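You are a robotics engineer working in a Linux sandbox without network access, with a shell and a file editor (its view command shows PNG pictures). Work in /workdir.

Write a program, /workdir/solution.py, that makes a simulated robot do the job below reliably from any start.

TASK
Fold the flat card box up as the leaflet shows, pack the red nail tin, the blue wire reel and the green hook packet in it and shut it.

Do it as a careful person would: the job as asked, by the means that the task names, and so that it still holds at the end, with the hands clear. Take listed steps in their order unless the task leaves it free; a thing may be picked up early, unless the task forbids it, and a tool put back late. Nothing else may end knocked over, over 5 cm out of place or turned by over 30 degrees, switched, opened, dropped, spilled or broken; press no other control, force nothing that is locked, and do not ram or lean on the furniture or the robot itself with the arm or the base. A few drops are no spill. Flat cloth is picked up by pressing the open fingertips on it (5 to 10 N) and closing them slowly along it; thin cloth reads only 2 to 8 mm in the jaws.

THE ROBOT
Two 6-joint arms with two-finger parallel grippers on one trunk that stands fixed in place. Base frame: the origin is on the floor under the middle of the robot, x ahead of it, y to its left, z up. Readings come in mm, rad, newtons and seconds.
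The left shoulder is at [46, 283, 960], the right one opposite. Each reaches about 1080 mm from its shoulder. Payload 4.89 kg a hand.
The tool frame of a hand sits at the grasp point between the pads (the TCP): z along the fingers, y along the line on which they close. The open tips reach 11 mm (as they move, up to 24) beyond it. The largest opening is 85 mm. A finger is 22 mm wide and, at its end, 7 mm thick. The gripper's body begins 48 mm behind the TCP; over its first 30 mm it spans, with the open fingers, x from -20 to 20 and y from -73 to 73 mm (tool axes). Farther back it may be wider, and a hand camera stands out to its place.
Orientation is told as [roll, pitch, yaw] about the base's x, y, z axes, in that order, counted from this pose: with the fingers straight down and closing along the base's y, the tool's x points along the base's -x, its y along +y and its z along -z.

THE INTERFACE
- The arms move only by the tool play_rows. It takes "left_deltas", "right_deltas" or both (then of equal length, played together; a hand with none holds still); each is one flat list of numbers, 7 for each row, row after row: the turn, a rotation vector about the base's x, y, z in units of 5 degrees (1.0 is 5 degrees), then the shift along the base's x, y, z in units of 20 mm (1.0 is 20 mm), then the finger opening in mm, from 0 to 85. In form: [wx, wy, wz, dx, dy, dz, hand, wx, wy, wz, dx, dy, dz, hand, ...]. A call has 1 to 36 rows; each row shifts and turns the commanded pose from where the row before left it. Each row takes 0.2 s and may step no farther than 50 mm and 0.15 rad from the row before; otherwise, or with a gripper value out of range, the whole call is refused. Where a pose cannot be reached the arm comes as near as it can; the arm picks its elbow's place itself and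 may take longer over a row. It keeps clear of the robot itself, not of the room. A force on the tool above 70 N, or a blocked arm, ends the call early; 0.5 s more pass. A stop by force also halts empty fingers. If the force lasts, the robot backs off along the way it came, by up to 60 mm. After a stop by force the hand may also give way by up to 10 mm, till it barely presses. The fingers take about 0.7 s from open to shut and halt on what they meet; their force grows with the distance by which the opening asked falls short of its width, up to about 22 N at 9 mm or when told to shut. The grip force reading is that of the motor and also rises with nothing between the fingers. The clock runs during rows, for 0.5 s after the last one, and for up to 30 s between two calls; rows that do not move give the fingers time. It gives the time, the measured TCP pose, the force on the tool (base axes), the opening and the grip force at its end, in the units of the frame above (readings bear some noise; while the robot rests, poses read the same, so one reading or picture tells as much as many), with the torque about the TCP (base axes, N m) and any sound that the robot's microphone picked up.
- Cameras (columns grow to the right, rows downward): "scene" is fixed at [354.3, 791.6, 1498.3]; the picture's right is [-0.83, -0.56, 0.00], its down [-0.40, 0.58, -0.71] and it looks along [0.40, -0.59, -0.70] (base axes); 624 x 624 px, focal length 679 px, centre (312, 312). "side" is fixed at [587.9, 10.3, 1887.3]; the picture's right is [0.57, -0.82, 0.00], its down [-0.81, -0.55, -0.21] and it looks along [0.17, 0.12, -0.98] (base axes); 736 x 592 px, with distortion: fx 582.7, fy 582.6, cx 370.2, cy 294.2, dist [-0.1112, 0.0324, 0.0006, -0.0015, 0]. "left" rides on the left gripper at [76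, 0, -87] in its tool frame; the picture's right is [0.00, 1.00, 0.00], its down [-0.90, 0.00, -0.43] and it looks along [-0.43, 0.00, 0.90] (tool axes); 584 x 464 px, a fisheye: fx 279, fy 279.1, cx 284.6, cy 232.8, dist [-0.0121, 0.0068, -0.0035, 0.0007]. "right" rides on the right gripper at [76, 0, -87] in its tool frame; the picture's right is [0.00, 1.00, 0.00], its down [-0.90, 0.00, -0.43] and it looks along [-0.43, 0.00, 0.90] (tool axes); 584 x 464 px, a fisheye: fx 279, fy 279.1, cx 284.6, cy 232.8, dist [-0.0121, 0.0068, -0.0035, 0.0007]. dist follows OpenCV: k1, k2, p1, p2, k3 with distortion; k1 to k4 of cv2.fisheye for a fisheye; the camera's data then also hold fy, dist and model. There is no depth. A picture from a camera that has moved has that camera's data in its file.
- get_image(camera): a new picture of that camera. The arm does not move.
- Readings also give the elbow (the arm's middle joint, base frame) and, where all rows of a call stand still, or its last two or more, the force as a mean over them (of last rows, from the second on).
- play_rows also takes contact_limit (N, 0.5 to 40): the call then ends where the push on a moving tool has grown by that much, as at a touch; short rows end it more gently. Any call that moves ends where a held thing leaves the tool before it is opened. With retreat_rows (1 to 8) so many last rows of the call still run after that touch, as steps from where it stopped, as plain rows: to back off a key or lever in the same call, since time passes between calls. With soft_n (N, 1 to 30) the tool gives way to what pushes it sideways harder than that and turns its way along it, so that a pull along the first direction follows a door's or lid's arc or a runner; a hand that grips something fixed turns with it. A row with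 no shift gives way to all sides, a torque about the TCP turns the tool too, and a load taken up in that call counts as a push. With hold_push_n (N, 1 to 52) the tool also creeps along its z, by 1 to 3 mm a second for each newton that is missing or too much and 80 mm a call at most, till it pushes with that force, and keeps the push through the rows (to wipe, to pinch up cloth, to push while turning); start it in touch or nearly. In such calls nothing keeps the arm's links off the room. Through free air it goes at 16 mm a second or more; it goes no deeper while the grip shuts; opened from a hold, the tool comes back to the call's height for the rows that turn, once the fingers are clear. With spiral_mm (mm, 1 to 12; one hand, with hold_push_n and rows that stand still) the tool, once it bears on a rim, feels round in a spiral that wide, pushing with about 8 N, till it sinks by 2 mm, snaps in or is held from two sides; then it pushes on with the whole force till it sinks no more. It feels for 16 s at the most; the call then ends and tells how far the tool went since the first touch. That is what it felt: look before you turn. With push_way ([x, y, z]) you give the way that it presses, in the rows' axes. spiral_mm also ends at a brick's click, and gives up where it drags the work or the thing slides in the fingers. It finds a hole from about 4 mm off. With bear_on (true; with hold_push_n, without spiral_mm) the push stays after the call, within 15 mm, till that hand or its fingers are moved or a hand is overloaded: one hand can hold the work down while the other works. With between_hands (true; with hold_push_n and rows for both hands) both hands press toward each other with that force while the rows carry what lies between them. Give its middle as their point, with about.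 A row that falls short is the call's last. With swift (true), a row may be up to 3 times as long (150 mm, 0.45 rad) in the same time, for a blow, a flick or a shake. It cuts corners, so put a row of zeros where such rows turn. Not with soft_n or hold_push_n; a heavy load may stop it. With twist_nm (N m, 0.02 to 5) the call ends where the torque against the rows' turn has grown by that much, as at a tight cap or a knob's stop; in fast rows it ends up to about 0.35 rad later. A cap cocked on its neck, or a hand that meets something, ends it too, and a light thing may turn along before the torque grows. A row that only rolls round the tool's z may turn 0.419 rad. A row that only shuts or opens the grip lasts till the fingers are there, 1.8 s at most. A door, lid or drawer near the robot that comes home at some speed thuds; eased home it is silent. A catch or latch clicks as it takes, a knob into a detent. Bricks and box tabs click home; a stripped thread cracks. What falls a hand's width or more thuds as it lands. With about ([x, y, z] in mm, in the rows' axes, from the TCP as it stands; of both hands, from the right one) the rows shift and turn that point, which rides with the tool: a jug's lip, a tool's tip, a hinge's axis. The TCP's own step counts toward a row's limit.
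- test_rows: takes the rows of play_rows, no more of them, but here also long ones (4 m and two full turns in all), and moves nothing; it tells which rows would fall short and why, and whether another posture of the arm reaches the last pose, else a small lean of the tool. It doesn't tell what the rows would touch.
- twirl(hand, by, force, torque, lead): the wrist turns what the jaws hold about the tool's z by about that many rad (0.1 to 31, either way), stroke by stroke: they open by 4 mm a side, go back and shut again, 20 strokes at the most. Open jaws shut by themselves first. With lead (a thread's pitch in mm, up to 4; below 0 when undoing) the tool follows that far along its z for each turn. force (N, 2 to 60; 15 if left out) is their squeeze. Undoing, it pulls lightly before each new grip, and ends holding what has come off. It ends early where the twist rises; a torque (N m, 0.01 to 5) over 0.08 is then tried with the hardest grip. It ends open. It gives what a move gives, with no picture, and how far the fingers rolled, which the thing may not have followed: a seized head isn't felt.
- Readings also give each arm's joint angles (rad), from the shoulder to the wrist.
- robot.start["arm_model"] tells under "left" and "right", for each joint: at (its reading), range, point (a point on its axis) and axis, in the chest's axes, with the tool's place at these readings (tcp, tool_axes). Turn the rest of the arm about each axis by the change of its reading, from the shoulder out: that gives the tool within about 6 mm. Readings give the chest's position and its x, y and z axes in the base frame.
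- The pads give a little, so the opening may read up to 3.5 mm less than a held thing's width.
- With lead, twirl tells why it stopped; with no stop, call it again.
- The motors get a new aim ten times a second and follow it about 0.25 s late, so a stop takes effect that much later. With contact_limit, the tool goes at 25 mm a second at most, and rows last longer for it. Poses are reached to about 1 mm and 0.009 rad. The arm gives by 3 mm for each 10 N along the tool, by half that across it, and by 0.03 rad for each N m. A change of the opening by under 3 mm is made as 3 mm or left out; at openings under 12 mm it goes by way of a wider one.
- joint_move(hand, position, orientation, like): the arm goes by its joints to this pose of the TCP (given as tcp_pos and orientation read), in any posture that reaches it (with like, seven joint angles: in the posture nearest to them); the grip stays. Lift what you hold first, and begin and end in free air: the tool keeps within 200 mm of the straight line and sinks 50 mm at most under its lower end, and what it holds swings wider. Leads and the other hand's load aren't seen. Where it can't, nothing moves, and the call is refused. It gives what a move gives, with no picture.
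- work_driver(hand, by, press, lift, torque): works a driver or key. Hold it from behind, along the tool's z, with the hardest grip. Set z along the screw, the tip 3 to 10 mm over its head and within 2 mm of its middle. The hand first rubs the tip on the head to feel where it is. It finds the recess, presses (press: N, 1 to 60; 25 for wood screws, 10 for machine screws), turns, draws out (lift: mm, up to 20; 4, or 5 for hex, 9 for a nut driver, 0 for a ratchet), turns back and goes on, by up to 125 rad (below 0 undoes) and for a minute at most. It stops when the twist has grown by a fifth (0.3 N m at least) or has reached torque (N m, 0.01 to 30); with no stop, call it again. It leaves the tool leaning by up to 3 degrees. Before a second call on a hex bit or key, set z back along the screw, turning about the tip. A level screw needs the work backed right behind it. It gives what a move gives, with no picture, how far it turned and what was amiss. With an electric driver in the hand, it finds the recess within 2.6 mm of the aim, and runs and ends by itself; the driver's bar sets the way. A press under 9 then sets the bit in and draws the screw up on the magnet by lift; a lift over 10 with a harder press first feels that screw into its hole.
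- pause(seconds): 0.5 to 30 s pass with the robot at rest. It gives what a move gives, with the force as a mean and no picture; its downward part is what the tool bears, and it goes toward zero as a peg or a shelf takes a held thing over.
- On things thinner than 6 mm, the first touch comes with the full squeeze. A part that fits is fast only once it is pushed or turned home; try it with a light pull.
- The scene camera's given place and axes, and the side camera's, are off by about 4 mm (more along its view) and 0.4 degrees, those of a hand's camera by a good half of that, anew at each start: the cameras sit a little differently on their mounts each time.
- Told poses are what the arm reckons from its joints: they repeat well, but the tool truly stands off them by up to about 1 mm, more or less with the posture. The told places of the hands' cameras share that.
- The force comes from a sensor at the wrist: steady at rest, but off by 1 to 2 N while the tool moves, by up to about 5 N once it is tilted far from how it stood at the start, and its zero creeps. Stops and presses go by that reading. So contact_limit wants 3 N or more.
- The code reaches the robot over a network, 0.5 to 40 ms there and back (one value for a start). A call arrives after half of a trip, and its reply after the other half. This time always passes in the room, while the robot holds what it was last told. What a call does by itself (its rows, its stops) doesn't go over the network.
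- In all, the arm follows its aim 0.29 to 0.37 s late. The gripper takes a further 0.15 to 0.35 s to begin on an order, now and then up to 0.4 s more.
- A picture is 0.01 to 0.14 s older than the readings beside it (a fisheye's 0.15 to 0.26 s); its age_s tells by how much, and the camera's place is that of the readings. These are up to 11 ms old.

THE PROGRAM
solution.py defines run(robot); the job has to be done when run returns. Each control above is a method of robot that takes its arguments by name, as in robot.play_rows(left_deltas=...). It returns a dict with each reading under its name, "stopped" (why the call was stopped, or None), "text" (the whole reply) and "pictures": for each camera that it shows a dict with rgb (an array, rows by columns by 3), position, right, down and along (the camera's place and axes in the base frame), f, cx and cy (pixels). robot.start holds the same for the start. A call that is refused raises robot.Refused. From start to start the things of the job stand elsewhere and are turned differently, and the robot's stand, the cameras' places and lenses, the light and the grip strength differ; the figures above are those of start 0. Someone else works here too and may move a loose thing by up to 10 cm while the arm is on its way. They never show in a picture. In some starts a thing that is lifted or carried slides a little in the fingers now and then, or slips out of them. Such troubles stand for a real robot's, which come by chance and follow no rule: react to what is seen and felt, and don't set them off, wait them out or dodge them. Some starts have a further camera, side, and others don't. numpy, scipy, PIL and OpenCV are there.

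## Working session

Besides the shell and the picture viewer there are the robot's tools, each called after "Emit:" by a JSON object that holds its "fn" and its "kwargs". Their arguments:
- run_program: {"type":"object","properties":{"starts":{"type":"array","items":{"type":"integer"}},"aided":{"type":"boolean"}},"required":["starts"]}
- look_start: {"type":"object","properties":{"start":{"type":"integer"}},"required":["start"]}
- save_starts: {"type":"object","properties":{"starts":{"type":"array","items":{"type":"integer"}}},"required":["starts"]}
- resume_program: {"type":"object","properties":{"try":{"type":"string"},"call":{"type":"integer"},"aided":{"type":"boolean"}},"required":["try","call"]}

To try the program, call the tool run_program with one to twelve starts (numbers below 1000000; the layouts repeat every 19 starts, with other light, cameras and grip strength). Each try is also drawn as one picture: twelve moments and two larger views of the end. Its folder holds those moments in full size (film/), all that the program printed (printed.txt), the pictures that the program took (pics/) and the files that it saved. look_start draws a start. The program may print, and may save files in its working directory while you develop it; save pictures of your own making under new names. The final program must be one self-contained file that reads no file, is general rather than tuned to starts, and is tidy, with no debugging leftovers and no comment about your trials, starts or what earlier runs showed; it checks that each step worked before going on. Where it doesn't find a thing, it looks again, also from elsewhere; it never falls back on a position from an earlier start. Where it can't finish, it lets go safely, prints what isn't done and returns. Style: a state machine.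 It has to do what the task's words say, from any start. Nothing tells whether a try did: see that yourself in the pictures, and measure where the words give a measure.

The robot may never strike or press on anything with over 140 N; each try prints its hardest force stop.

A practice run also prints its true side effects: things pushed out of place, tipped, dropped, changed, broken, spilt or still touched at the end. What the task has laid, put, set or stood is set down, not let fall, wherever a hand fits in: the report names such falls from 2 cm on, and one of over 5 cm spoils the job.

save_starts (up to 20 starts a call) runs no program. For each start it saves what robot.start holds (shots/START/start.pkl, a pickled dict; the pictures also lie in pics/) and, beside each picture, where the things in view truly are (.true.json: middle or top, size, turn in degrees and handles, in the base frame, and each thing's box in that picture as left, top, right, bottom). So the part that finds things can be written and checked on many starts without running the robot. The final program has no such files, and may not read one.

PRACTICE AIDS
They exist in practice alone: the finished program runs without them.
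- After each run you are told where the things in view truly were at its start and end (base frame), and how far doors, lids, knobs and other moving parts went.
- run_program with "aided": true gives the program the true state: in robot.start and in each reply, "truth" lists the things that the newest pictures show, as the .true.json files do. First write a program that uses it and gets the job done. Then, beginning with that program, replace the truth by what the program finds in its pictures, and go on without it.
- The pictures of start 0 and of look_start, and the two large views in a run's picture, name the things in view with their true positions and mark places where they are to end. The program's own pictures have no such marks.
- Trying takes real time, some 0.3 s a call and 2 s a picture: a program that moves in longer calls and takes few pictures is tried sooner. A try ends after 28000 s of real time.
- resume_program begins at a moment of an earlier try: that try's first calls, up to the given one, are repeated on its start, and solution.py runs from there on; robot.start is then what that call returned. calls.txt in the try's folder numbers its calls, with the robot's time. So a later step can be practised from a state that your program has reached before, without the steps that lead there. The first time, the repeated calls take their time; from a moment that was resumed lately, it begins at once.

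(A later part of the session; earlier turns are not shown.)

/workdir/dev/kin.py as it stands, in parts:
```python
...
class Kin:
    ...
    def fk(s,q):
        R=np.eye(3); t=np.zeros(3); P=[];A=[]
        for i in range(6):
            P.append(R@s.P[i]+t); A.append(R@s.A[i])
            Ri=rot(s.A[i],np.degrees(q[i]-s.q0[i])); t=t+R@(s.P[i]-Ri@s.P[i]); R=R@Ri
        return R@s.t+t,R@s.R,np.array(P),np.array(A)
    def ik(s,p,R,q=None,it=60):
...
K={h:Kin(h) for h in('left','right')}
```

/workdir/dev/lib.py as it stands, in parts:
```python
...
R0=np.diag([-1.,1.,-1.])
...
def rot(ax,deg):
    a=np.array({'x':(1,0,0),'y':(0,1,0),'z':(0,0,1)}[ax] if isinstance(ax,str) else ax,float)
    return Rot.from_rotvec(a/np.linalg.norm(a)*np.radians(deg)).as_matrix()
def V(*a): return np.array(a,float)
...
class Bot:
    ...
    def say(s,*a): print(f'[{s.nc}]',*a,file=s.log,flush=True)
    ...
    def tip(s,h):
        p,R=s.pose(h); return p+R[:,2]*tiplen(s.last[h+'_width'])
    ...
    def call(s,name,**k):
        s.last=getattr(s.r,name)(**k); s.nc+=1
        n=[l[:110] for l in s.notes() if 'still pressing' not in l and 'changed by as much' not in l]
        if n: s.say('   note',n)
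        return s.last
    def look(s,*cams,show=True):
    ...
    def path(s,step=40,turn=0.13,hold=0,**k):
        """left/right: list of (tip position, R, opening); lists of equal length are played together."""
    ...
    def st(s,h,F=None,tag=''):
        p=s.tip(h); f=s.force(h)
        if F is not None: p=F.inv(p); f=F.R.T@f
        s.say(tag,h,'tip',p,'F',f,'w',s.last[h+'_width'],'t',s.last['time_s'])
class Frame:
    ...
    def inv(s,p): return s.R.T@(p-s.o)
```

View /tmp/a.png

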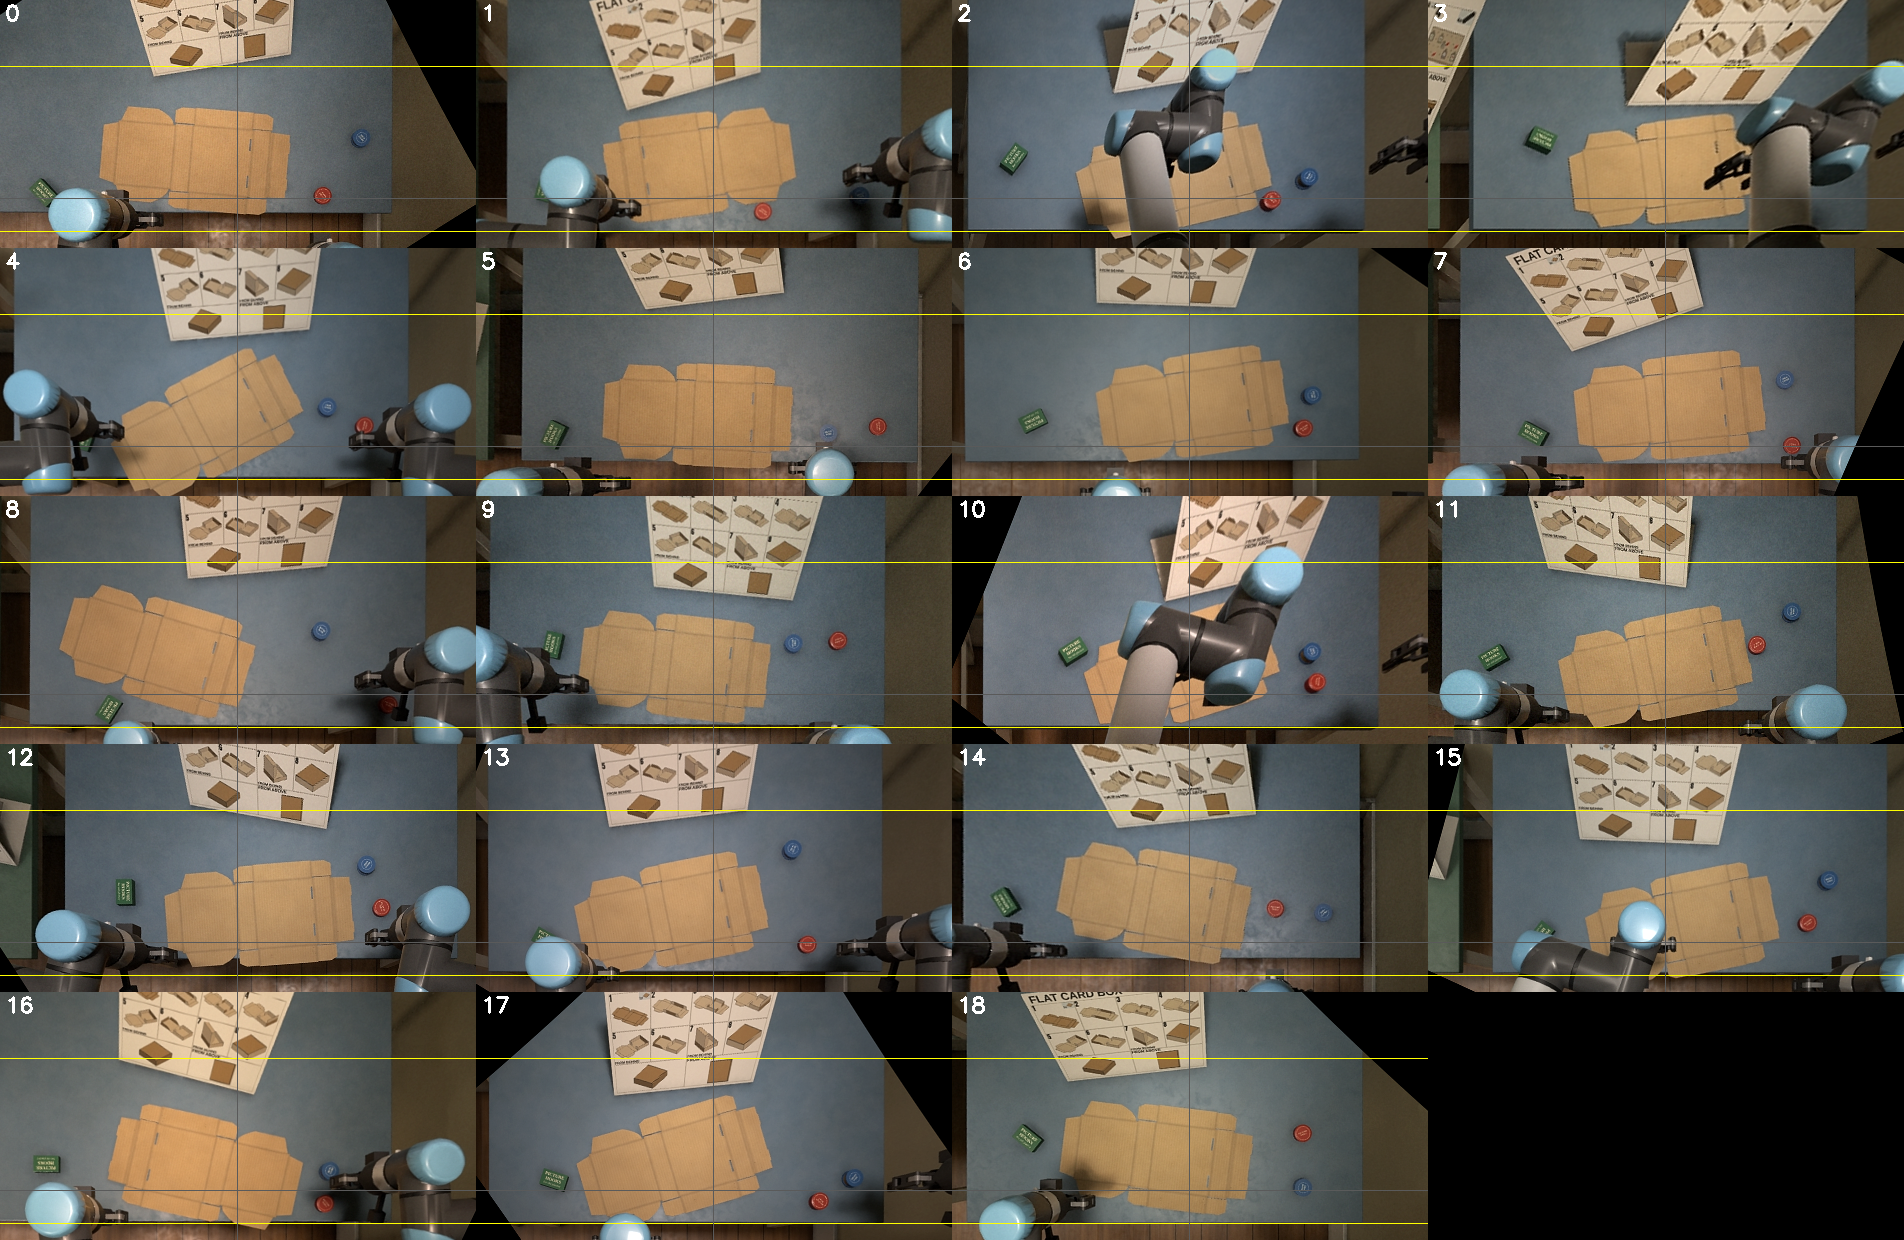

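```bash
cd /workdir; cat > dev/e2.py <<'E'
def run(robot):
    b=Bot(robot); F=Frame(811,52,-4.8); v=40
    RR=F.R@rot('x',35)@rot('y',0)@rot('z',180)@R0; RR=F.R@rot('x',35)@R0; RL=F.R@rot('y',-5)@R0
    b.path(right=(F(60,v,60),RR,0),left=(F(-180,v,60),RL,0),hold=2)
    b.path(right=(F(60,v,15),RR,0),left=(F(-168,v,10),RL,0))
    b.path(right=(F(60,v,-5),RR,0),contact_limit=5,step=2); b.st('right',F,'touch')
    z0=1.0
    b.path(right=(b.tip('right'),RR,0),hold=5,hold_push_n=40,push_way=[0,0,-1],bear_on=True); b.st('right',F,'bear')
    b.path(left=(F(-168,v,z0),RL,0),step=3); b.st('left',F); b.st('right',F)
    b.path(left=(F(-155,v,z0),RL,0),contact_limit=4,step=1); b.st('left',F,'edge')
    p=b.tip('left')
    arc=lambda a: F.R@V(53*(1-np.cos(np.radians(a))),0,53*np.sin(np.radians(a)))
    b.path(left=[(p,RL,0)]*4+[(p+arc(a),RL,0) for a in range(3,28,3)],hold_push_n=15,push_way=list(F.R[:,0])); b.st('left',F,'push'); b.st('right',F)
    b.look('left')
    p=b.tip('left')-arc(27)
    b.path(left=[(p+arc(a),RL,0) for a in range(30,55,3)],hold_push_n=13,push_way=list(F.R@V(.77,0,-.64))); b.st('left',F,'push'); b.st('right',F)
    b.look('left')
    b.path(left=(b.tip('left')+F.R@V(-30,0,5),RL,0),step=5);b.look('left')
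    if b.T['left side']['now']<20: return
    b.path(left=[(F(-170,v,40),RL,0),(F(-170,v,20),RL,0)],step=8);
    for ang,wp in((75,[(-101.5-14-12,25)]),(90,[(-114,30)]),(110,[(-114,30),(-102,35)]),(130,[(-114,30),(-102,35),(-86,31)]),(150,[(-114,30),(-102,35),(-86,31),(-76,22)]),(170,[(-114,30),(-102,35),(-86,31),(-76,22),(-72,10)])):
        b.path(left=[(F(u,v,z),RL,0) for u,z in wp],step=4,hold=3); b.st('left',F,f'at {ang}'); b.look('left')
        b.path(left=[(F(u,v,z),RL,0) for u,z in wp[::-1]]+[(F(-150,v,25),RL,0)],step=8,hold=3); b.look('left')
    b.call('pause',seconds=30); b.look('left','scene')
E
cat dev/lib.py dev/e2.py > solution.py
```

```text
(no output)
```

Emit:
{"fn": "run_program", "kwargs": {"starts": [0], "aided": true}}

```text
start 0: the program ran to its end; ended at 101 s after 40 calls; force stops 0; side effects: kit box is still touched; picture: runs/007_start0/film.png
truly, at the start (base frame, mm): flat card box middle [811.0, 52.0, 741.0], turned -5.0 degrees; red nail tin middle [706.0, -254.0, 751.0], turned 38.0 degrees; flat card box inside top [811.0, 54.0, 743.0], turned -5.0 degrees; blue wire reel middle [879.0, -369.0, 751.0], turned 43.0 degrees; green hook packet middle [712.0, 582.0, 751.0], turned -136.0 degrees; flat card box left back ear middle [693.0, 180.0, 741.0], turned to 0.0 degrees (shut 90.0, open 0.0); flat card box left lid wing middle [713.0, 296.0, 741.0], turned to 0.0 degrees (shut 90.0, open 0.0); flat card box left front ear middle [674.0, -55.0, 741.0], turned to -0.0 degrees (shut 90.0, open 0.0); flat card box left side middle [683.0, 62.0, 741.0], turned to 0.0 degrees (shut 90.0, open 0.0); flat card box back wall middle [821.0, 170.0, 741.0], turned to -0.0 degrees (shut 90.0, open 0.0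); flat card box lid middle [830.0, 283.0, 741.0], turned to 0.0 degrees (shut 90.0, open 0.0); flat card box inner wall middle [797.0, -125.0, 741.0], turned to -0.0 degrees (shut 90.0, open 0.0); flat card box wall top middle [799.0, -96.0, 741.0], turned to -0.0 degrees (shut 90.0, open 0.0); flat card box front wall middle [802.0, -66.0, 741.0], turned to -0.0 degrees (shut 90.0, open 0.0); flat card box lid flap middle [838.0, 391.0, 741.0], turned to 0.0 degrees (shut 90.0, open 0.0)
truly, at the end (base frame, mm): flat card box middle [817.0, 51.0, 741.0], turned -5.0 degrees; red nail tin middle [706.0, -254.0, 751.0], turned 38.0 degrees; flat card box inside top [817.0, 53.0, 743.0], turned -5.0 degrees; blue wire reel middle [879.0, -369.0, 751.0], turned 43.0 degrees; green hook packet middle [712.0, 582.0, 751.0], turned -136.0 degrees; flat card box left side middle [715.0, 59.0, 768.0], turned to 87.6 degrees (shut 90.0, open 0.0); flat card box right side middle [945.0, 41.0, 742.0], turned to 0.2 degrees (shut 90.0, open 0.0); flat card box left back ear middle [707.0, 172.0, 767.0], turned to -35.9 degrees (shut 90.0, open 0.0); flat card box back wall middle [827.0, 169.0, 742.0], turned to 0.3 degrees (shut 90.0, open 0.0); flat card box right back ear middle [954.0, 158.0, 742.0], turned to 0.4 degrees (shut 90.0, open 0.0); flat card box left front ear middle [689.0, -51.0, 767.0], turned to -35.9 degrees (shut 90.0, open 0.0); flat card box front wall middle [808.0, -67.0, 742.0], turned to 0.1 degrees (shut 90.0, open 0.0); flat card box right front ear middle [936.0, -76.0, 742.0], turned to -0.0 degrees (shut 90.0, open 0.0); flat card box wall top middle [806.0, -96.0, 742.0], turned to -0.0 degrees (shut 90.0, open 0.0); flat card box left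 lid wing middle [719.0, 295.0, 742.0], turned to -0.0 degrees (shut 90.0, open 0.0); flat card box inner wall middle [803.0, -126.0, 742.0], turned to -0.0 degrees (shut 90.0, open 0.0)
truly, parts that move: flat card box left back ear turns from 90 (shut) to 0 (open) degrees: 0 at the start, -75 to 0.1 on the way, -35.9 at the end; flat card box left lid wing turns from 90 (shut) to 0 (open) degrees: 0 at the start, 0 to 0 on the way, -0 at the end; flat card box left front ear turns from 90 (shut) to 0 (open) degrees: -0 at the start, -75 to -0 on the way, -35.9 at the end; flat card box left side turns from 90 (shut) to 0 (open) degrees: 0 at the start, 0 to 160.2 on the way, 87.6 at the end; flat card box back wall turns from 90 (shut) to 0 (open) degrees: -0 at the start, -0 to 0.3 on the way, 0.3 at the end; flat card box lid turns from 90 (shut) to 0 (open) degrees: 0 at the start, -0.3 to 0 on the way, -0.3 at the end; flat card box inner wall turns from 90 (shut) to 0 (open) degrees: -0 at the start, -0 to -0 on the way, -0 at the end; flat card box wall top turns from 90 (shut) to 0 (open) degrees: -0 at the start, -0 to -0 on the way, -0 at the end
```

```bash
cd /workdir; ./L
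```

```text
/workdir/runs/007_start0
[3] touch right tip [59.8 40.5  5. ] F [-0.8  0.7  1.1] w 0.0 t 7.2
[4] bear right tip [59.9 40.6  3.6] F [-10.3  -3.6  29.9] w 0.0 t 9.1
[5]  left tip [-168.    39.3    1.2] F [0.1 0.  0.1] w 0.0 t 11.4
[5]  right tip [60.1 40.7  3.6] F [-12.2  -3.9  39.9] w 0.0 t 11.4
[6] edge left tip [-164.7   40.1    0.7] F [ 0.2 -0.2  0.1] w 0.0 t 13.2
[7] push left tip [-156.6   40.1   23.7] F [-11.3   1.2  -0.1] w 0.0 t 16.5
[7]  right tip [62.7 40.6  3.7] F [-3.  -0.6 38.3] w 0.0 t 16.5
[8]    T ([814.0, 52.0, 741.0], -5.0, 0) {'left side': 25.9}
[9] push left tip [-138.    40.    44.4] F [-7.9  0.6  4.6] w 0.0 t 19.0
[9]  right tip [62.9 40.7  3.7] F [-2.6 -0.4 37.9] w 0.0 t 19.0
[10]    T ([814.0, 52.0, 741.0], -5.0, 0) {'left side': 56.4}
[12]    T ([814.0, 52.0, 741.0], -5.0, 0) {'left side': 24.2}
[14] at 75 left tip [-127.6   40.2   45.4] F [-27.3   4.2  46. ] w 0.0 t 26.4
[15]    T ([818.0, 51.0, 741.0], -5.0, 0) {'left side': 66.4}
[17]    T ([818.0, 51.0, 741.0], -5.0, 0) {'left side': 38.9}
[18] at 90 left tip [-111.3   40.3   29.4] F [-3.5 -1.   0.8] w 0.0 t 31.8
[19]    T ([818.0, 51.0, 741.0], -5.0, 0) {'left side': 83.0}
[21]    T ([818.0, 51.0, 741.0], -5.0, 0) {'left side': 41.6}
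[22] at 110 left tip [-100.1   40.4   31.7] F [-5.9 -0.2 -1.7] w 0.0 t 38.4
[23]    T ([818.0, 51.0, 741.0], -5.0, 0) {'left side': 102.2}
[25]    T ([818.0, 51.0, 741.0], -5.0, 0) {'left side': 52.3}
[26] at 130 left tip [-83.4  39.8  29.3] F [-4.9 -0.2  0.9] w 0.0 t 46.5
[27]    T ([818.0, 51.0, 741.0], -5.0, 0) {'left side': 129.8}
[29]    T ([818.0, 51.0, 741.0], -5.0, 0) {'left side': 67.8}
[30] at 150 left tip [-76.6  39.2  22.6] F [-15.3   0.6   7.7] w 0.0 t 55.9
[31]    T ([818.0, 51.0, 741.0], -5.0, 0) {'left back ear': -21.4, 'left front ear': -21.5, 'left side': 144.5}
[33]    T ([818.0, 51.0, 741.0], -5.0, 0) {'left back ear': -6.9, 'left front ear': -7.0, 'left side': 78.1}
[34] at 170 left tip [-71.1  38.7  13.7] F [-17.3   1.5  16.2] w 0.0 t 66.6
[35]    T ([818.0, 51.0, 741.0], -5.0, 0) {'left back ear': -75.0, 'left front ear': -75.0, 'left side': 160.2}
[37]    T ([818.0, 51.0, 741.0], -5.0, 0) {'left back ear': -36.0, 'left front ear': -36.0, 'left side': 87.6}
[40]    T ([817.0, 51.0, 741.0], -5.0, 0) {'left back ear': -35.9, 'left front ear': -35.9, 'left side': 87.6}
```

```bash
cd /workdir
cat > dev/geo.py <<'E'
import numpy as np, cv2
from kin import *
def tiplen(w): return 11+np.sqrt(57.5**2-(37-(85.3-w)/2)**2)-44
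def seg(a,b,r,st=12):
    n=max(2,int(np.linalg.norm(np.array(b,float)-a)/st)+1); return [(*p,r) for p in np.linspace(a,b,n)]
def hand_spheres(w):
    t=tiplen(w); S=[]
    for s in(-1,1):
        for x in(-7.5,0,7.5): S+=seg((x,s*(w/2+3.5),t-3.5),(x,s*(w/2+3.5),t-37),3.5,5)
        S+=seg((0,s*(w/2+10),t-20),(0,s*(w/2+12),t-45),7,5)
        for x in(-11,11):
            S+=seg((x,s*(w/2+12),t-45),(x,s*13,-80),8,8)
        ky=46+(w/85)*17
        S+=seg((0,s*(w/2+14),t-45),(0,s*ky,t-80),10,8)+seg((0,s*ky,t-80),(0,s*32,-88),10,8)
    S+=seg((0,0,-88),(0,0,-142),39)+[(0,0,-66,20),(0,18,-66,20),(0,-18,-66,20)]
    S+=[(76,0,-100,27)]+seg((38,0,-125),(76,0,-110),10)
    return np.array(S)
def arm_spheres(h,p,R,w,q=None):
    q,e=K[h].ik(p,R,q); t,Rc,P,A=K[h].fk(q)
    H=hand_spheres(w); H[:,:3]=H[:,:3]@R.T+p
    W2=p-242*R[:,2]
    S=seg(p-150*R[:,2],W2-15*R[:,2],42)
    w1=P[4]; d=(W2-w1)/np.linalg.norm(W2-w1)
    S+=seg(W2,w1-15*d,42)
    d=(w1-P[3])/np.linalg.norm(w1-P[3]); S+=seg(w1,P[3]-15*d,42)+seg(P[3],P[2],42,25)
    return H,np.array(S),q,e
def gap(A,B):
    return (np.linalg.norm(A[:,None,:3]-B[None,:,:3],axis=2)-A[:,None,3]-B[None,:,3]).min()
def check(tag,**k):
    """k: hand=(tip,R,w) in base frame"""
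    out={}; msg=tag+':'
    for h,(tip,R,w) in k.items():
        H,S,q,e=arm_spheres(h,np.array(tip)-R[:,2]*tiplen(w),R,w); out[h]=np.vstack([H,S])
        msg+=f' {h} err {e:.3f} elbow {q[2]:.2f} w2 {q[4]:.2f} w3 {q[5]:.2f} low {(out[h][:,2]-out[h][:,3])[H.shape[0]-30:].min()-740:.0f};'
    if len(out)==2: msg+=f' GAP {gap(out["left"],out["right"]):.0f}'
    print(msg); return out
def aim(fwd=0,side=0,spin=0):
    """tool leaning so that it points fwd degrees to +u and side degrees to +v"""
    return rot('x',side)@rot('y',-fwd)@rot('z',spin)@R0
E
cat > /tmp/c.py <<'E'
import sys; sys.path.insert(0,'/workdir/dev')
from geo import *
for x0,y0 in((765,-70),(705,-70)):
  P=lambda u,v,z: np.array([x0+u,y0+v,740.+z])
  print(x0,y0)
  check('far lift',right=(P(166,-50,0),aim(0,0),0),left=(P(-20,-50,3),aim(0,-35),0))
  check('far lift tilt',right=(P(166,-30,0),aim(0,25),0),left=(P(-20,-30,3),aim(0,-35),0))
  check('far fold',right=(P(75,-50,25),aim(0,0),0),left=(P(-40,-50,3),aim(0,-35),0))
  check('far fold spin',right=(P(75,-50,25),aim(0,0,90),0),left=(P(-20,-50,3),aim(0,-35),0))
  check('near fold',right=(P(-75,-50,25),aim(0,10),0),left=(P(0,50,3),aim(0,-30),0))
  check('far front ear',right=(P(100,-70,20),aim(0,0,90),50),left=(P(0,50,3),aim(0,-30),0))
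  check('near front ear',right=(P(-100,-70,20),aim(0,0,90),50),left=(P(0,50,3),aim(0,-30),0))
  check('far back ear',left=(P(145,125,20),aim(0,0,-90),50),right=(P(0,-40,3),aim(0,30),0))
  check('far back ear2',left=(P(101,65,20),aim(0,0,-90),10),right=(P(0,-40,3),aim(0,30),0))
  check('far back ear3',left=(P(145,125,20),aim(15,0,-90),50),right=(P(0,-40,3),aim(0,30),0))
  check('roll',right=(P(0,-60,20),aim(0,0,0),60),left=(P(0,50,3),aim(0,-35),0))
  check('far wing',left=(P(152,250,0),aim(0,0,0),0),right=(P(-20,250,3),aim(10,40),0))
  check('far wing fold',left=(P(65,250,10),aim(0,0,-90),0),right=(P(-20,220,3),aim(10,40),0))
  check('flap',left=(P(0,290,10),aim(0,0,0),0),right=(P(0,200,3),aim(10,40),0))
E
python3 /tmp/c.py
```

```text
765 -70
far lift: right err 0.000 elbow 0.20 w2 1.57 w3 0.19 low 35; left err 0.000 elbow 1.18 w2 1.00 w3 0.41 low 22; GAP 65
far lift tilt: right err 0.000 elbow 0.56 w2 1.14 w3 0.09 low 37; left err 0.000 elbow 1.23 w2 0.99 w3 0.38 low 22; GAP 90
far fold: right err 0.000 elbow 0.94 w2 1.57 w3 0.21 low 60; left err 0.000 elbow 1.26 w2 1.00 w3 0.42 low 22; GAP 27
far fold spin: right err 0.000 elbow 0.94 w2 1.57 w3 -1.36 low 60; left err 0.000 elbow 1.18 w2 1.00 w3 0.41 low 22; GAP 31
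near fold: right err 0.000 elbow 1.60 w2 1.40 w3 0.19 low 62; left err 0.000 elbow 1.27 w2 1.06 w3 0.27 low 25; GAP 83
far front ear: right err 0.000 elbow 0.85 w2 1.57 w3 -1.39 low 55; left err 0.000 elbow 1.27 w2 1.06 w3 0.27 low 25; GAP 108
near front ear: right err 0.000 elbow 1.64 w2 1.57 w3 -1.34 low 55; left err 0.000 elbow 1.27 w2 1.06 w3 0.27 low 25; GAP 108
far back ear: left err 0.182 elbow 0.04 w2 1.57 w3 -1.31 low 55; right err 0.000 elbow 1.44 w2 1.05 w3 0.07 low 39; GAP 168
far back ear2: left err 0.000 elbow 0.36 w2 1.57 w3 -1.23 low 55; right err 0.000 elbow 1.44 w2 1.05 w3 0.07 low 39; GAP 98
far back ear3: left err 0.000 elbow 0.78 w2 1.64 w3 -1.30 low 64; right err 0.000 elbow 1.44 w2 1.05 w3 0.07 low 39; GAP 155
roll: right err 0.000 elbow 1.29 w2 1.57 w3 0.21 low 55; left err 0.000 elbow 1.30 w2 0.98 w3 0.25 low 22; GAP 40
far wing: left err 0.000 elbow 0.59 w2 1.57 w3 0.12 low 35; right err 0.000 elbow 1.20 w2 1.04 w3 0.62 low 36; GAP 74
far wing fold: left err 0.000 elbow 1.10 w2 1.57 w3 -1.44 low 45; right err 0.000 elbow 1.27 w2 1.02 w3 0.59 low 36; GAP 49
flap: left err 0.000 elbow 1.41 w2 1.57 w3 0.09 low 45; right err 0.000 elbow 1.25 w2 1.01 w3 0.55 low 36; GAP 41
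705 -70
far lift: right err 0.000 elbow 0.78 w2 1.57 w3 0.20 low 35; left err 0.000 elbow 1.40 w2 1.01 w3 0.44 low 22; GAP 65
far lift tilt: right err 0.000 elbow 0.95 w2 1.14 w3 0.10 low 37; left err 0.000 elbow 1.44 w2 1.00 w3 0.41 low 22; GAP 90
far fold: right err 0.000 elbow 1.21 w2 1.57 w3 0.22 low 60; left err 0.000 elbow 1.46 w2 1.01 w3 0.46 low 22; GAP 27
far fold spin: right err 0.000 elbow 1.21 w2 1.57 w3 -1.35 low 60; left err 0.000 elbow 1.40 w2 1.01 w3 0.44 low 22; GAP 31
near fold: right err 0.000 elbow 1.78 w2 1.40 w3 0.21 low 62; left err 0.000 elbow 1.48 w2 1.07 w3 0.29 low 25; GAP 83
far front ear: right err 0.000 elbow 1.14 w2 1.57 w3 -1.38 low 55; left err 0.000 elbow 1.48 w2 1.07 w3 0.29 low 25; GAP 108
near front ear: right err 0.000 elbow 1.82 w2 1.57 w3 -1.32 low 55; left err 0.000 elbow 1.48 w2 1.07 w3 0.29 low 25; GAP 108
far back ear: left err 0.000 elbow 0.73 w2 1.57 w3 -1.29 low 55; right err 0.000 elbow 1.65 w2 1.05 w3 0.08 low 39; GAP 168
far back ear2: left err 0.000 elbow 0.81 w2 1.57 w3 -1.21 low 55; right err 0.000 elbow 1.65 w2 1.05 w3 0.08 low 39; GAP 98
far back ear3: left err 0.000 elbow 1.08 w2 1.65 w3 -1.28 low 64; right err 0.000 elbow 1.65 w2 1.05 w3 0.08 low 39; GAP 155
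roll: right err 0.000 elbow 1.50 w2 1.57 w3 0.23 low 55; left err 0.000 elbow 1.51 w2 0.98 w3 0.28 low 22; GAP 40
far wing: left err 0.000 elbow 0.97 w2 1.57 w3 0.13 low 35; right err 0.000 elbow 1.40 w2 1.06 w3 0.66 low 36; GAP 74
far wing fold: left err 0.000 elbow 1.34 w2 1.57 w3 -1.42 low 45; right err 0.000 elbow 1.47 w2 1.04 w3 0.62 low 36; GAP 49
flap: left err 0.000 elbow 1.62 w2 1.57 w3 0.10 low 45; right err 0.000 elbow 1.45 w2 1.02 w3 0.58 low 36; GAP 41
```

```bash
cd /workdir; cat > dev/steps.py <<'E'
UP=V(0,0,1)
def aim(fwd=0,side=0,spin=0): return rot('x',side)@rot('y',-fwd)@rot('z',spin)@R0
def cs(d): return np.cos(np.radians(d)),np.sin(np.radians(d))
LOC={'flat card box':(0,0),'inside':(0,2)}
class Job(Bot):
    hand={'F':'right','B':'left'}
    def locate(s,cam='side'):
        s.look(cam); t=s.T.get('flat card box')
        c=V(*t['centre'][:2]); yaw=t['yaw']
        for n,k in(('lid flap',1),('lid',1),('back wall',1)):
            if n in s.T:
                d=V(*s.T[n]['pivot'][:2])-c
                if np.linalg.norm(d)>130: yaw=np.degrees(np.arctan2(-d[0],d[1])); break
        s.F=Frame(*c,yaw)
    def W(s,p,R,g): return (s.F(*p),s.F.R@R,g)
    def go(s,**k):
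        for r in 'FB':
            if r in k:
                v=k.pop(r); k[s.hand[r]]=[s.W(*w) for w in (v if isinstance(v,list) else [v])]
        if 'way' in k: k['push_way']=[float(x) for x in s.F.R@V(*k.pop('way'))]
        return s.path(**k)
    def at(s,r): return s.F.inv(s.tip(s.hand[r]))
    def ori(s,r): return s.F.R.T@s.cmd[s.hand[r]][1]
    def rep(s,r,tag=''): s.st(s.hand[r],s.F,tag)
    def over(s,**k):
        """rise, cross at height, and come down to each hand's pose"""
        H=k.pop('H',110); w={}
        for r,(p,R,g) in k.items():
            a=s.at(r); g0=s.grip[s.hand[r]]
            w[r]=[((a[0],a[1],max(a[2],H)),s.ori(r),g0),((p[0],p[1],max(p[2],H)),R,g),(p,R,g)]
        return s.go(**w,step=35)
    def rise(s,*rs,H=110):
        s.go(**{r:((*s.at(r)[:2],max(H,s.at(r)[2])),s.ori(r),s.grip[s.hand[r]]) for r in rs},step=25)
    def press(s,r,force):
        R=s.ori(r); a=s.at(r)
        s.go(**{r:((a[0],a[1],-6),R,0)},contact_limit=4,step=3)
        s.go(**{r:(s.at(r),R,0)},hold=5,hold_push_n=force,way=(0,0,-1),bear_on=True)
    def drag(s,x,y):
        s.locate()
        pF,pB=(0,-110),(0,230); RF,RB=aim(10,10),aim(10,-10)
        s.over(F=((*pF,16),RF,0),B=((*pB,16),RB,0))
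        for r,p,R in(('F',pF,RF),('B',pB,RB)): s.go(**{r:((*p,-5),R,0)},contact_limit=4,step=3)
        zF,zB=s.at('F')[2]-3.5,s.at('B')[2]-3.5
        s.go(F=((*pF,zF),RF,0),B=((*pB,zB),RB,0)); s.rep('F');s.rep('B')
        s.F=Frame(x,y,0)
        s.go(F=((*pF,zF),RF,0),B=((*pB,zB),RB,0),step=8); s.rep('F');s.rep('B')
        s.rise('F','B'); s.locate()
    def lift_edge(s,r,hinge,n,L,R,half,push=15):
        """hinge: point (u,v) on the crease; n: unit (u,v) from the free edge to the crease"""
        h=V(*hinge,0); n=V(*n,0); start=h-n*(L+half+5)
        s.go(**{r:(start-6*UP,R,0)},contact_limit=3,step=2)
        z=s.at(r)[2]+0.3; s.rep(r,'table')
        s.go(**{r:(start+n*12+z*UP,R,0)},contact_limit=4,step=1); s.rep(r,'edge')
        p=s.at(r); p[2]=z
        arc=lambda a: n*L*(1-cs(a)[0])+UP*L*cs(a)[1]
        s.go(**{r:[(p,R,0)]*4+[(p+arc(a),R,0) for a in range(3,28,3)]},hold_push_n=push,way=n); s.rep(r,'arc1')
        p=s.at(r)-arc(27)
        s.go(**{r:[(p+arc(a),R,0) for a in range(30,58,3)]},hold_push_n=push-2,way=n*.77-UP*.64); s.rep(r,'arc2')
        a=s.at(r); b=h-n*(L+half+6)
        s.go(**{r:[(a+UP*3-n*4,R,0),(b+UP*a[2],R,0),(b+UP*6,R,0)]},step=10)
    def sweep(s,r,hinge,n,R,corner,pts,back=True):
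        """carry the finger's leading corner through (angle, radius) points about a crease"""
        h=V(*hinge,1.5); n=V(*n,0)
        w=[(h+rad*(-n*cs(a)[0]+UP*cs(a)[1])+1.5*(-n*cs(a)[1]-UP*cs(a)[0])-corner,R,0) for a,rad in pts]
        s.go(**{r:w},step=7,hold=1); s.rep(r,'swept')
        if DEV: s.look('side')
        if back: s.go(**{r:[(w[-1][0]+UP*25-n*22,R,0),(w[-1][0]+UP*50-n*65,R,0)]},step=10)
    def far_side(s):
        s.locate(); R=aim()
        s.over(B=((-20,-40,18),aim(0,-40),0),F=((171,-40,8),R,0)); s.press('B',40)
        s.lift_edge('F',(101.5,-40),(-1,0),53.2,R,11); s.locate()
        s.sweep('F',(101.5,-40),(-1,0),R,V(-11,0,0),[(10,53),(30,47),(50,43),(70,41)]+[(a,40) for a in range(80,141,10)])
        s.rise('F','B'); s.look('side')
    def near_side(s):
        s.locate(); R=aim(35,10); c=-11*R[:,0]
        s.over(B=((10,40,18),aim(0,-35),0),F=((-185,-40,-25),R,0)); s.press('B',25)
        s.sweep('F',(-101.5,-40),(1,0),R,c,[(-20,60),(-18,45)]+[(a,41) for a in range(0,141,10)])
        s.rise('F','B'); s.look('side')
    def ear(s,r,su,sv):
        R=aim(0,0,90 if r=='F' else -90); w=46
        P=lambda a,b,w=w,z=20: ((su*(101.5-(a-w/2)),sv*(88.2+b),z),R,w)
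        s.over(**{r:P(-38,35)})
        s.go(**{r:[P(10,36),P(22,25),P(26,12),P(26,-8),P(22,-25)]},step=7); s.rep(r,'ear')
        if DEV: s.look('side')
        s.go(**{r:P(10.5,-25,12)},hold=4); s.rep(r,'pinch')
        if DEV: s.look('side',s.hand[r])
        s.go(**{r:P(22,-25)},hold=2)
        s.go(**{r:P(22,-25,w,70)},step=10)
    def ears(s):
        s.locate()
        s.over(B=((0,50,18),aim(0,-30),0)); s.press('B',20)
        s.ear('F',1,-1); s.ear('F',-1,-1); s.rise('B'); s.locate()
        s.over(F=((0,-30,18),aim(0,25),0),B=((100,130,110),aim(0,0,-90),46)); s.press('F',20)
        s.ear('B',1,1); s.ear('B',-1,1); s.rise('F','B'); s.look('side','scene')
DEV=True
E
cat > dev/e3.py <<'E'
def run(robot):
    j=Job(robot)
    for f in(lambda:j.drag(725,-10),j.far_side,j.near_side,j.ears):
        j.say('STEP',f.__name__); f()
E
cat dev/lib.py dev/steps.py dev/e3.py > solution.py
```

```text
(no output)
```

Emit:
{"fn": "run_program", "kwargs": {"starts": [5], "aided": true}}

```text
start 5: the program ran to its end; ended at 154 s after 78 calls; force stops 1, the hardest at 70 N; side effects: none; picture: runs/008_start5/film.png
truly, at the start (base frame, mm): flat card box middle [793.0, -33.0, 741.0], turned -2.0 degrees; red nail tin middle [762.0, -495.0, 751.0], turned -174.0 degrees; flat card box inside top [793.0, -31.0, 743.0], turned -2.0 degrees; blue wire reel middle [742.0, -347.0, 751.0], turned -79.0 degrees; green hook packet middle [732.0, 471.0, 751.0], turned -25.0 degrees; flat card box left front ear middle [660.0, -145.0, 741.0], turned to -0.0 degrees (shut 90.0, open 0.0); flat card box inner wall middle [786.0, -210.0, 741.0], turned to -0.0 degrees (shut 90.0, open 0.0); flat card box left lid wing middle [685.0, 207.0,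 741.0], turned to 0.0 degrees (shut 90.0, open 0.0); flat card box left back ear middle [670.0, 90.0, 741.0], turned to 0.0 degrees (shut 90.0, open 0.0); flat card box wall top middle [787.0, -181.0, 741.0], turned to -0.0 degrees (shut 90.0, open 0.0); flat card box front wall middle [788.0, -151.0, 741.0], turned to -0.0 degrees (shut 90.0, open 0.0); flat card box lid middle [802.0, 198.0, 741.0], turned to 0.0 degrees (shut 90.0, open 0.0); flat card box left side middle [665.0, -28.0, 741.0], turned to -0.0 degrees (shut 90.0, open 0.0); flat card box back wall middle [798.0, 85.0, 741.0], turned to -0.0 degrees (shut 90.0, open 0.0); flat card box lid flap middle [807.0, 307.0, 741.0], turned to 0.0 degrees (shut 90.0, open 0.0); flat card box right front ear middle [916.0, -155.0, 741.0], turned to -0.0 degrees (shut 90.0, open 0.0)
truly, at the end (base frame, mm): flat card box middle [744.0, -15.0, 741.0], turned -1.0 degrees; red nail tin middle [762.0, -495.0, 751.0], turned -174.0 degrees; flat card box inside top [744.0, -14.0, 743.0], turned -1.0 degrees; blue wire reel middle [742.0, -347.0, 751.0], turned -79.0 degrees; green hook packet middle [732.0, 471.0, 751.0], turned -25.0 degrees; flat card box left back ear middle [659.0, 76.0, 778.0], turned to 88.3 degrees (shut 90.0, open 0.0); flat card box left side middle [631.0, -13.0, 765.0], turned to 62.9 degrees (shut 90.0, open 0.0); flat card box left front ear middle [655.0, -102.0, 778.0], turned to 89.8 degrees (shut 90.0, open 0.0); flat card box right front ear middle [830.0, -106.0, 778.0], turned to 89.4 degrees (shut 90.0, open 0.0); flat card box front wall middle [742.0, -134.0, 742.0], turned to 0.1 degrees (shut 90.0, open 0.0); flat card box right side middle [858.0, -18.0, 765.0],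 turned to 63.4 degrees (shut 90.0, open 0.0); flat card box wall top middle [741.0, -163.0, 742.0], turned to 0.1 degrees (shut 90.0, open 0.0); flat card box back wall middle [747.0, 103.0, 741.0], turned to 0.0 degrees (shut 90.0, open 0.0); flat card box right back ear middle [834.0, 73.0, 778.0], turned to 85.7 degrees (shut 90.0, open 0.0); flat card box inner wall middle [740.0, -193.0, 742.0], turned to 0.0 degrees (shut 90.0, open 0.0); flat card box left lid wing middle [632.0, 222.0, 742.0], turned to 0.1 degrees (shut 90.0, open 0.0)
truly, parts that move: flat card box left front ear turns from 90 (shut) to 0 (open) degrees: -0 at the start, -0 to 166.8 on the way, 89.8 at the end; flat card box inner wall turns from 90 (shut) to 0 (open) degrees: -0 at the start, -0 to -0 on the way, 0 at the end; flat card box left lid wing turns from 90 (shut) to 0 (open) degrees: 0 at the start, 0 to 0.1 on the way, 0.1 at the end; flat card box left back ear turns from 90 (shut) to 0 (open) degrees: 0 at the start, -0.1 to 164.8 on the way, 88.3 at the end; flat card box wall top turns from 90 (shut) to 0 (open) degrees: -0 at the start, -0 to 0.1 on the way, 0.1 at the end; flat card box front wall turns from 90 (shut) to 0 (open) degrees: -0 at the start, -0 to 0.1 on the way, 0.1 at the end; flat card box lid turns from 90 (shut) to 0 (open) degrees: 0 at the start, -0.1 to 0 on the way, -0 at the end; flat card box left side turns from 90 (shut) to 0 (open) degrees: -0 at the start, -2.7 to 134.1 on the way, 62.9 at the end
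```

```bash
cd /workdir; ./L
```

```text
/workdir/runs/008_start5
[0] STEP <lambda>
[1]    T ([793.0, -33.0, 741.0], -2.0, 0) {}
[5]  right tip [  -0.2 -109.7    4.6] F [-1.2 -1.   5. ] w 0.0 t 7.8
[5]  left tip [  0.6 230.6   4. ] F [ 2.5 -0.5  5.6] w 0.0 t 7.8
[6]  right tip [   0.5 -110.1    4.7] F [ 2.3 -3.1  5.2] w 0.0 t 10.7
[6]  left tip [  0.9 229.5   4.1] F [ 3.  -1.6  6.2] w 0.0 t 10.7
[8]    T ([742.0, -15.0, 742.0], -1.0, 0) {}
[8] STEP far_side
[9]    T ([742.0, -15.0, 742.0], -1.0, 0) {}
[10]    note ['right hand out of reach, approached as far as the arm can: row 9 (row 9: joint 3 at its end (1 is at the shoul']
[14] table right tip [172.4 -42.7  -0. ] F [-0.3 -0.7 -0.5] w 0.0 t 39.4
[15] edge right tip [169.5 -41.7   0.4] F [ 0.  -0.6 -0.1] w 0.0 t 40.8
[16] arc1 right tip [160.9 -42.5  24.8] F [10.4  0.2 -0.6] w 0.0 t 44.1
[17] arc2 right tip [139.4 -42.6  47.2] F [ 8.8 -0.3  6.1] w 0.0 t 46.8
[19]    T ([743.0, -15.0, 741.0], -1.0, 0) {'right side': 27.2}
[20] swept right tip [ 83.6 -40.1  27.8] F [10.6 -1.4  3.4] w 0.0 t 53.7
[21]    T ([743.0, -15.0, 741.0], -1.0, 0) {'right back ear': -8.8, 'right front ear': -8.8, 'right side': 139.4}
[24]    T ([743.0, -15.0, 741.0], -1.0, 0) {'right back ear': -0.6, 'right front ear': -0.6, 'right side': 71.1}
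[24] STEP near_side
[25]    T ([743.0, -15.0, 741.0], -1.0, 0) {'right back ear': -0.6, 'right front ear': -0.6, 'right side': 71.1}
[26]    note ['stops so far: 1, the hardest at 70 N', 'stopped in row 7 (right hand): the force on the tool passed its limit at 70 N (the readings are from after the']
[27]    note ['stops so far: 1, the hardest at 70 N']
[28]    note ['stops so far: 1, the hardest at 70 N']
[29]    note ['stops so far: 1, the hardest at 70 N']
[30]    note ['stops so far: 1, the hardest at 70 N']
[30] swept right tip [-80.6 -38.3  26.3] F [-2.6 -0.2  1.9] w 0.0 t 84.0
[31]    T ([744.0, -15.0, 741.0], -1.0, 0) {'left side': 134.1, 'right back ear': -0.6, 'right front ear': -0.6, 'right side': 71.1}
[32]    note ['stops so far: 1, the hardest at 70 N']
[33]    note ['stops so far: 1, the hardest at 70 N']
[34]    T ([744.0, -15.0, 741.0], -1.0, 0) {'left side': 68.0, 'right back ear': -0.6, 'right front ear': -0.6, 'right side': 71.1}
[34] STEP ears
[35]    T ([744.0, -15.0, 741.0], -1.0, 0) {'left side': 68.0, 'right back ear': -0.6, 'right front ear': -0.6, 'right side': 71.1}
[36]    note ['stops so far: 1, the hardest at 70 N']
[37]    note ['stops so far: 1, the hardest at 70 N']
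[38]    note ['stops so far: 1, the hardest at 70 N']
[39]    note ['stops so far: 1, the hardest at 70 N']
[40]    note ['stops so far: 1, the hardest at 70 N']
[40] ear right tip [101.  -63.2  19.6] F [-0.4 -1.   0.1] w 46.0 t 102.4
[41]    T ([744.0, -15.0, 741.0], -1.0, 0) {'left side': 68.0, 'right back ear': -0.6, 'right front ear': 143.3, 'right side': 70.9}
[42]    note ['stops so far: 1, the hardest at 70 N']
[42] pinch right tip [ 97.4 -63.4  19.5] F [ 3.1 -0.1  0.3] w 10.1 t 104.1
[44]    T ([744.0, -15.0, 741.0], -1.0, 0) {'left side': 68.0, 'right back ear': -0.6, 'right front ear': 169.6, 'right side': 92.2}
[45]    note ['stops so far: 1, the hardest at 70 N']
[46]    note ['stops so far: 1, the hardest at 70 N']
[47]    note ['stops so far: 1, the hardest at 70 N']
[48]    note ['stops so far: 1, the hardest at 70 N']
[48] ear right tip [-103.2  -63.8   18.8] F [ 0.2 -1.4 -0.6] w 46.0 t 114.7
[49]    T ([744.0, -15.0, 741.0], -1.0, 0) {'left front ear': 145.2, 'left side': 67.2, 'right back ear': -0.6, 'right front ear': 89.4, 'right side': 64.9}
[50]    note ['stops so far: 1, the hardest at 70 N']
[50] pinch right tip [-98.1 -63.4  19.8] F [-1.4 -0.5  0.6] w 12.3 t 116.3
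[52]    T ([744.0, -15.0, 741.0], -1.0, 0) {'left front ear': 166.8, 'left side': 87.8, 'right back ear': -0.6, 'right front ear': 89.4, 'right side': 64.9}
[53]    note ['stops so far: 1, the hardest at 70 N']
[54]    note ['stops so far: 1, the hardest at 70 N']
[55]    note ['stops so far: 1, the hardest at 70 N']
[56]    T ([744.0, -15.0, 741.0], -1.0, 0) {'left front ear': 89.8, 'left side': 61.9, 'right back ear': -0.6, 'right front ear': 89.4, 'right side': 64.9}
[57]    note ['stops so far: 1, the hardest at 70 N']
[58]    note ['stops so far: 1, the hardest at 70 N']
[59]    note ['stops so far: 1, the hardest at 70 N']
[60]    note ['stops so far: 1, the hardest at 70 N']
[61]    note ['stops so far: 1, the hardest at 70 N']
[61] ear left tip [102.5  62.6  10.5] F [-0.1  0.9 -0.4] w 46.0 t 136.5
[62]    T ([745.0, -15.0, 741.0], -1.0, 0) {'left front ear': 89.8, 'left side': 61.9, 'right back ear': 147.1, 'right front ear': 89.4, 'right side': 67.8}
[63]    note ['stops so far: 1, the hardest at 70 N', 'stopped in row 4 (left hand): the held thing left the tool; the commanded pose is now the measured one']
[63] pinch left tip [97.2 62.7 10. ] F [ 0.4 -0.8 -1.4] w 12.3 t 137.5
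[65]    T ([744.0, -15.0, 741.0], -1.0, 0) {'left front ear': 89.8, 'left side': 61.9, 'right back ear': 166.4, 'right front ear': 89.4, 'right side': 89.0}
[66]    note ['stops so far: 1, the hardest at 70 N']
[67]    note ['stops so far: 1, the hardest at 70 N']
[68]    note ['stops so far: 1, the hardest at 70 N']
[69]    note ['stops so far: 1, the hardest at 70 N']
[69] ear left tip [-101.9   63.9   19.8] F [0.1 0.5 0.1] w 46.4 t 148.0
[70]    T ([745.0, -15.0, 741.0], -1.0, 0) {'left back ear': 142.0, 'left front ear': 89.8, 'left side': 68.2, 'right back ear': 85.7, 'right front ear': 89.4, 'right side': 63.4}
[71]    note ['stops so far: 1, the hardest at 70 N']
[71] pinch left tip [-97.2  63.8  19.9] F [-1.2 -0.7 -0.1] w 12.7 t 149.7
[73]    T ([745.0, -15.0, 741.0], -1.0, 0) {'left back ear': 164.8, 'left front ear': 89.8, 'left side': 89.0, 'right back ear': 85.7, 'right front ear': 89.4, 'right side': 63.4}
[74]    note ['stops so far: 1, the hardest at 70 N']
[75]    note ['stops so far: 1, the hardest at 70 N']
[76]    note ['stops so far: 1, the hardest at 70 N']
[78]    T ([744.0, -15.0, 741.0], -1.0, 0) {'left back ear': 88.3, 'left front ear': 89.8, 'left side': 62.9, 'right back ear': 85.7, 'right front ear': 89.4, 'right side': 63.4}
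```

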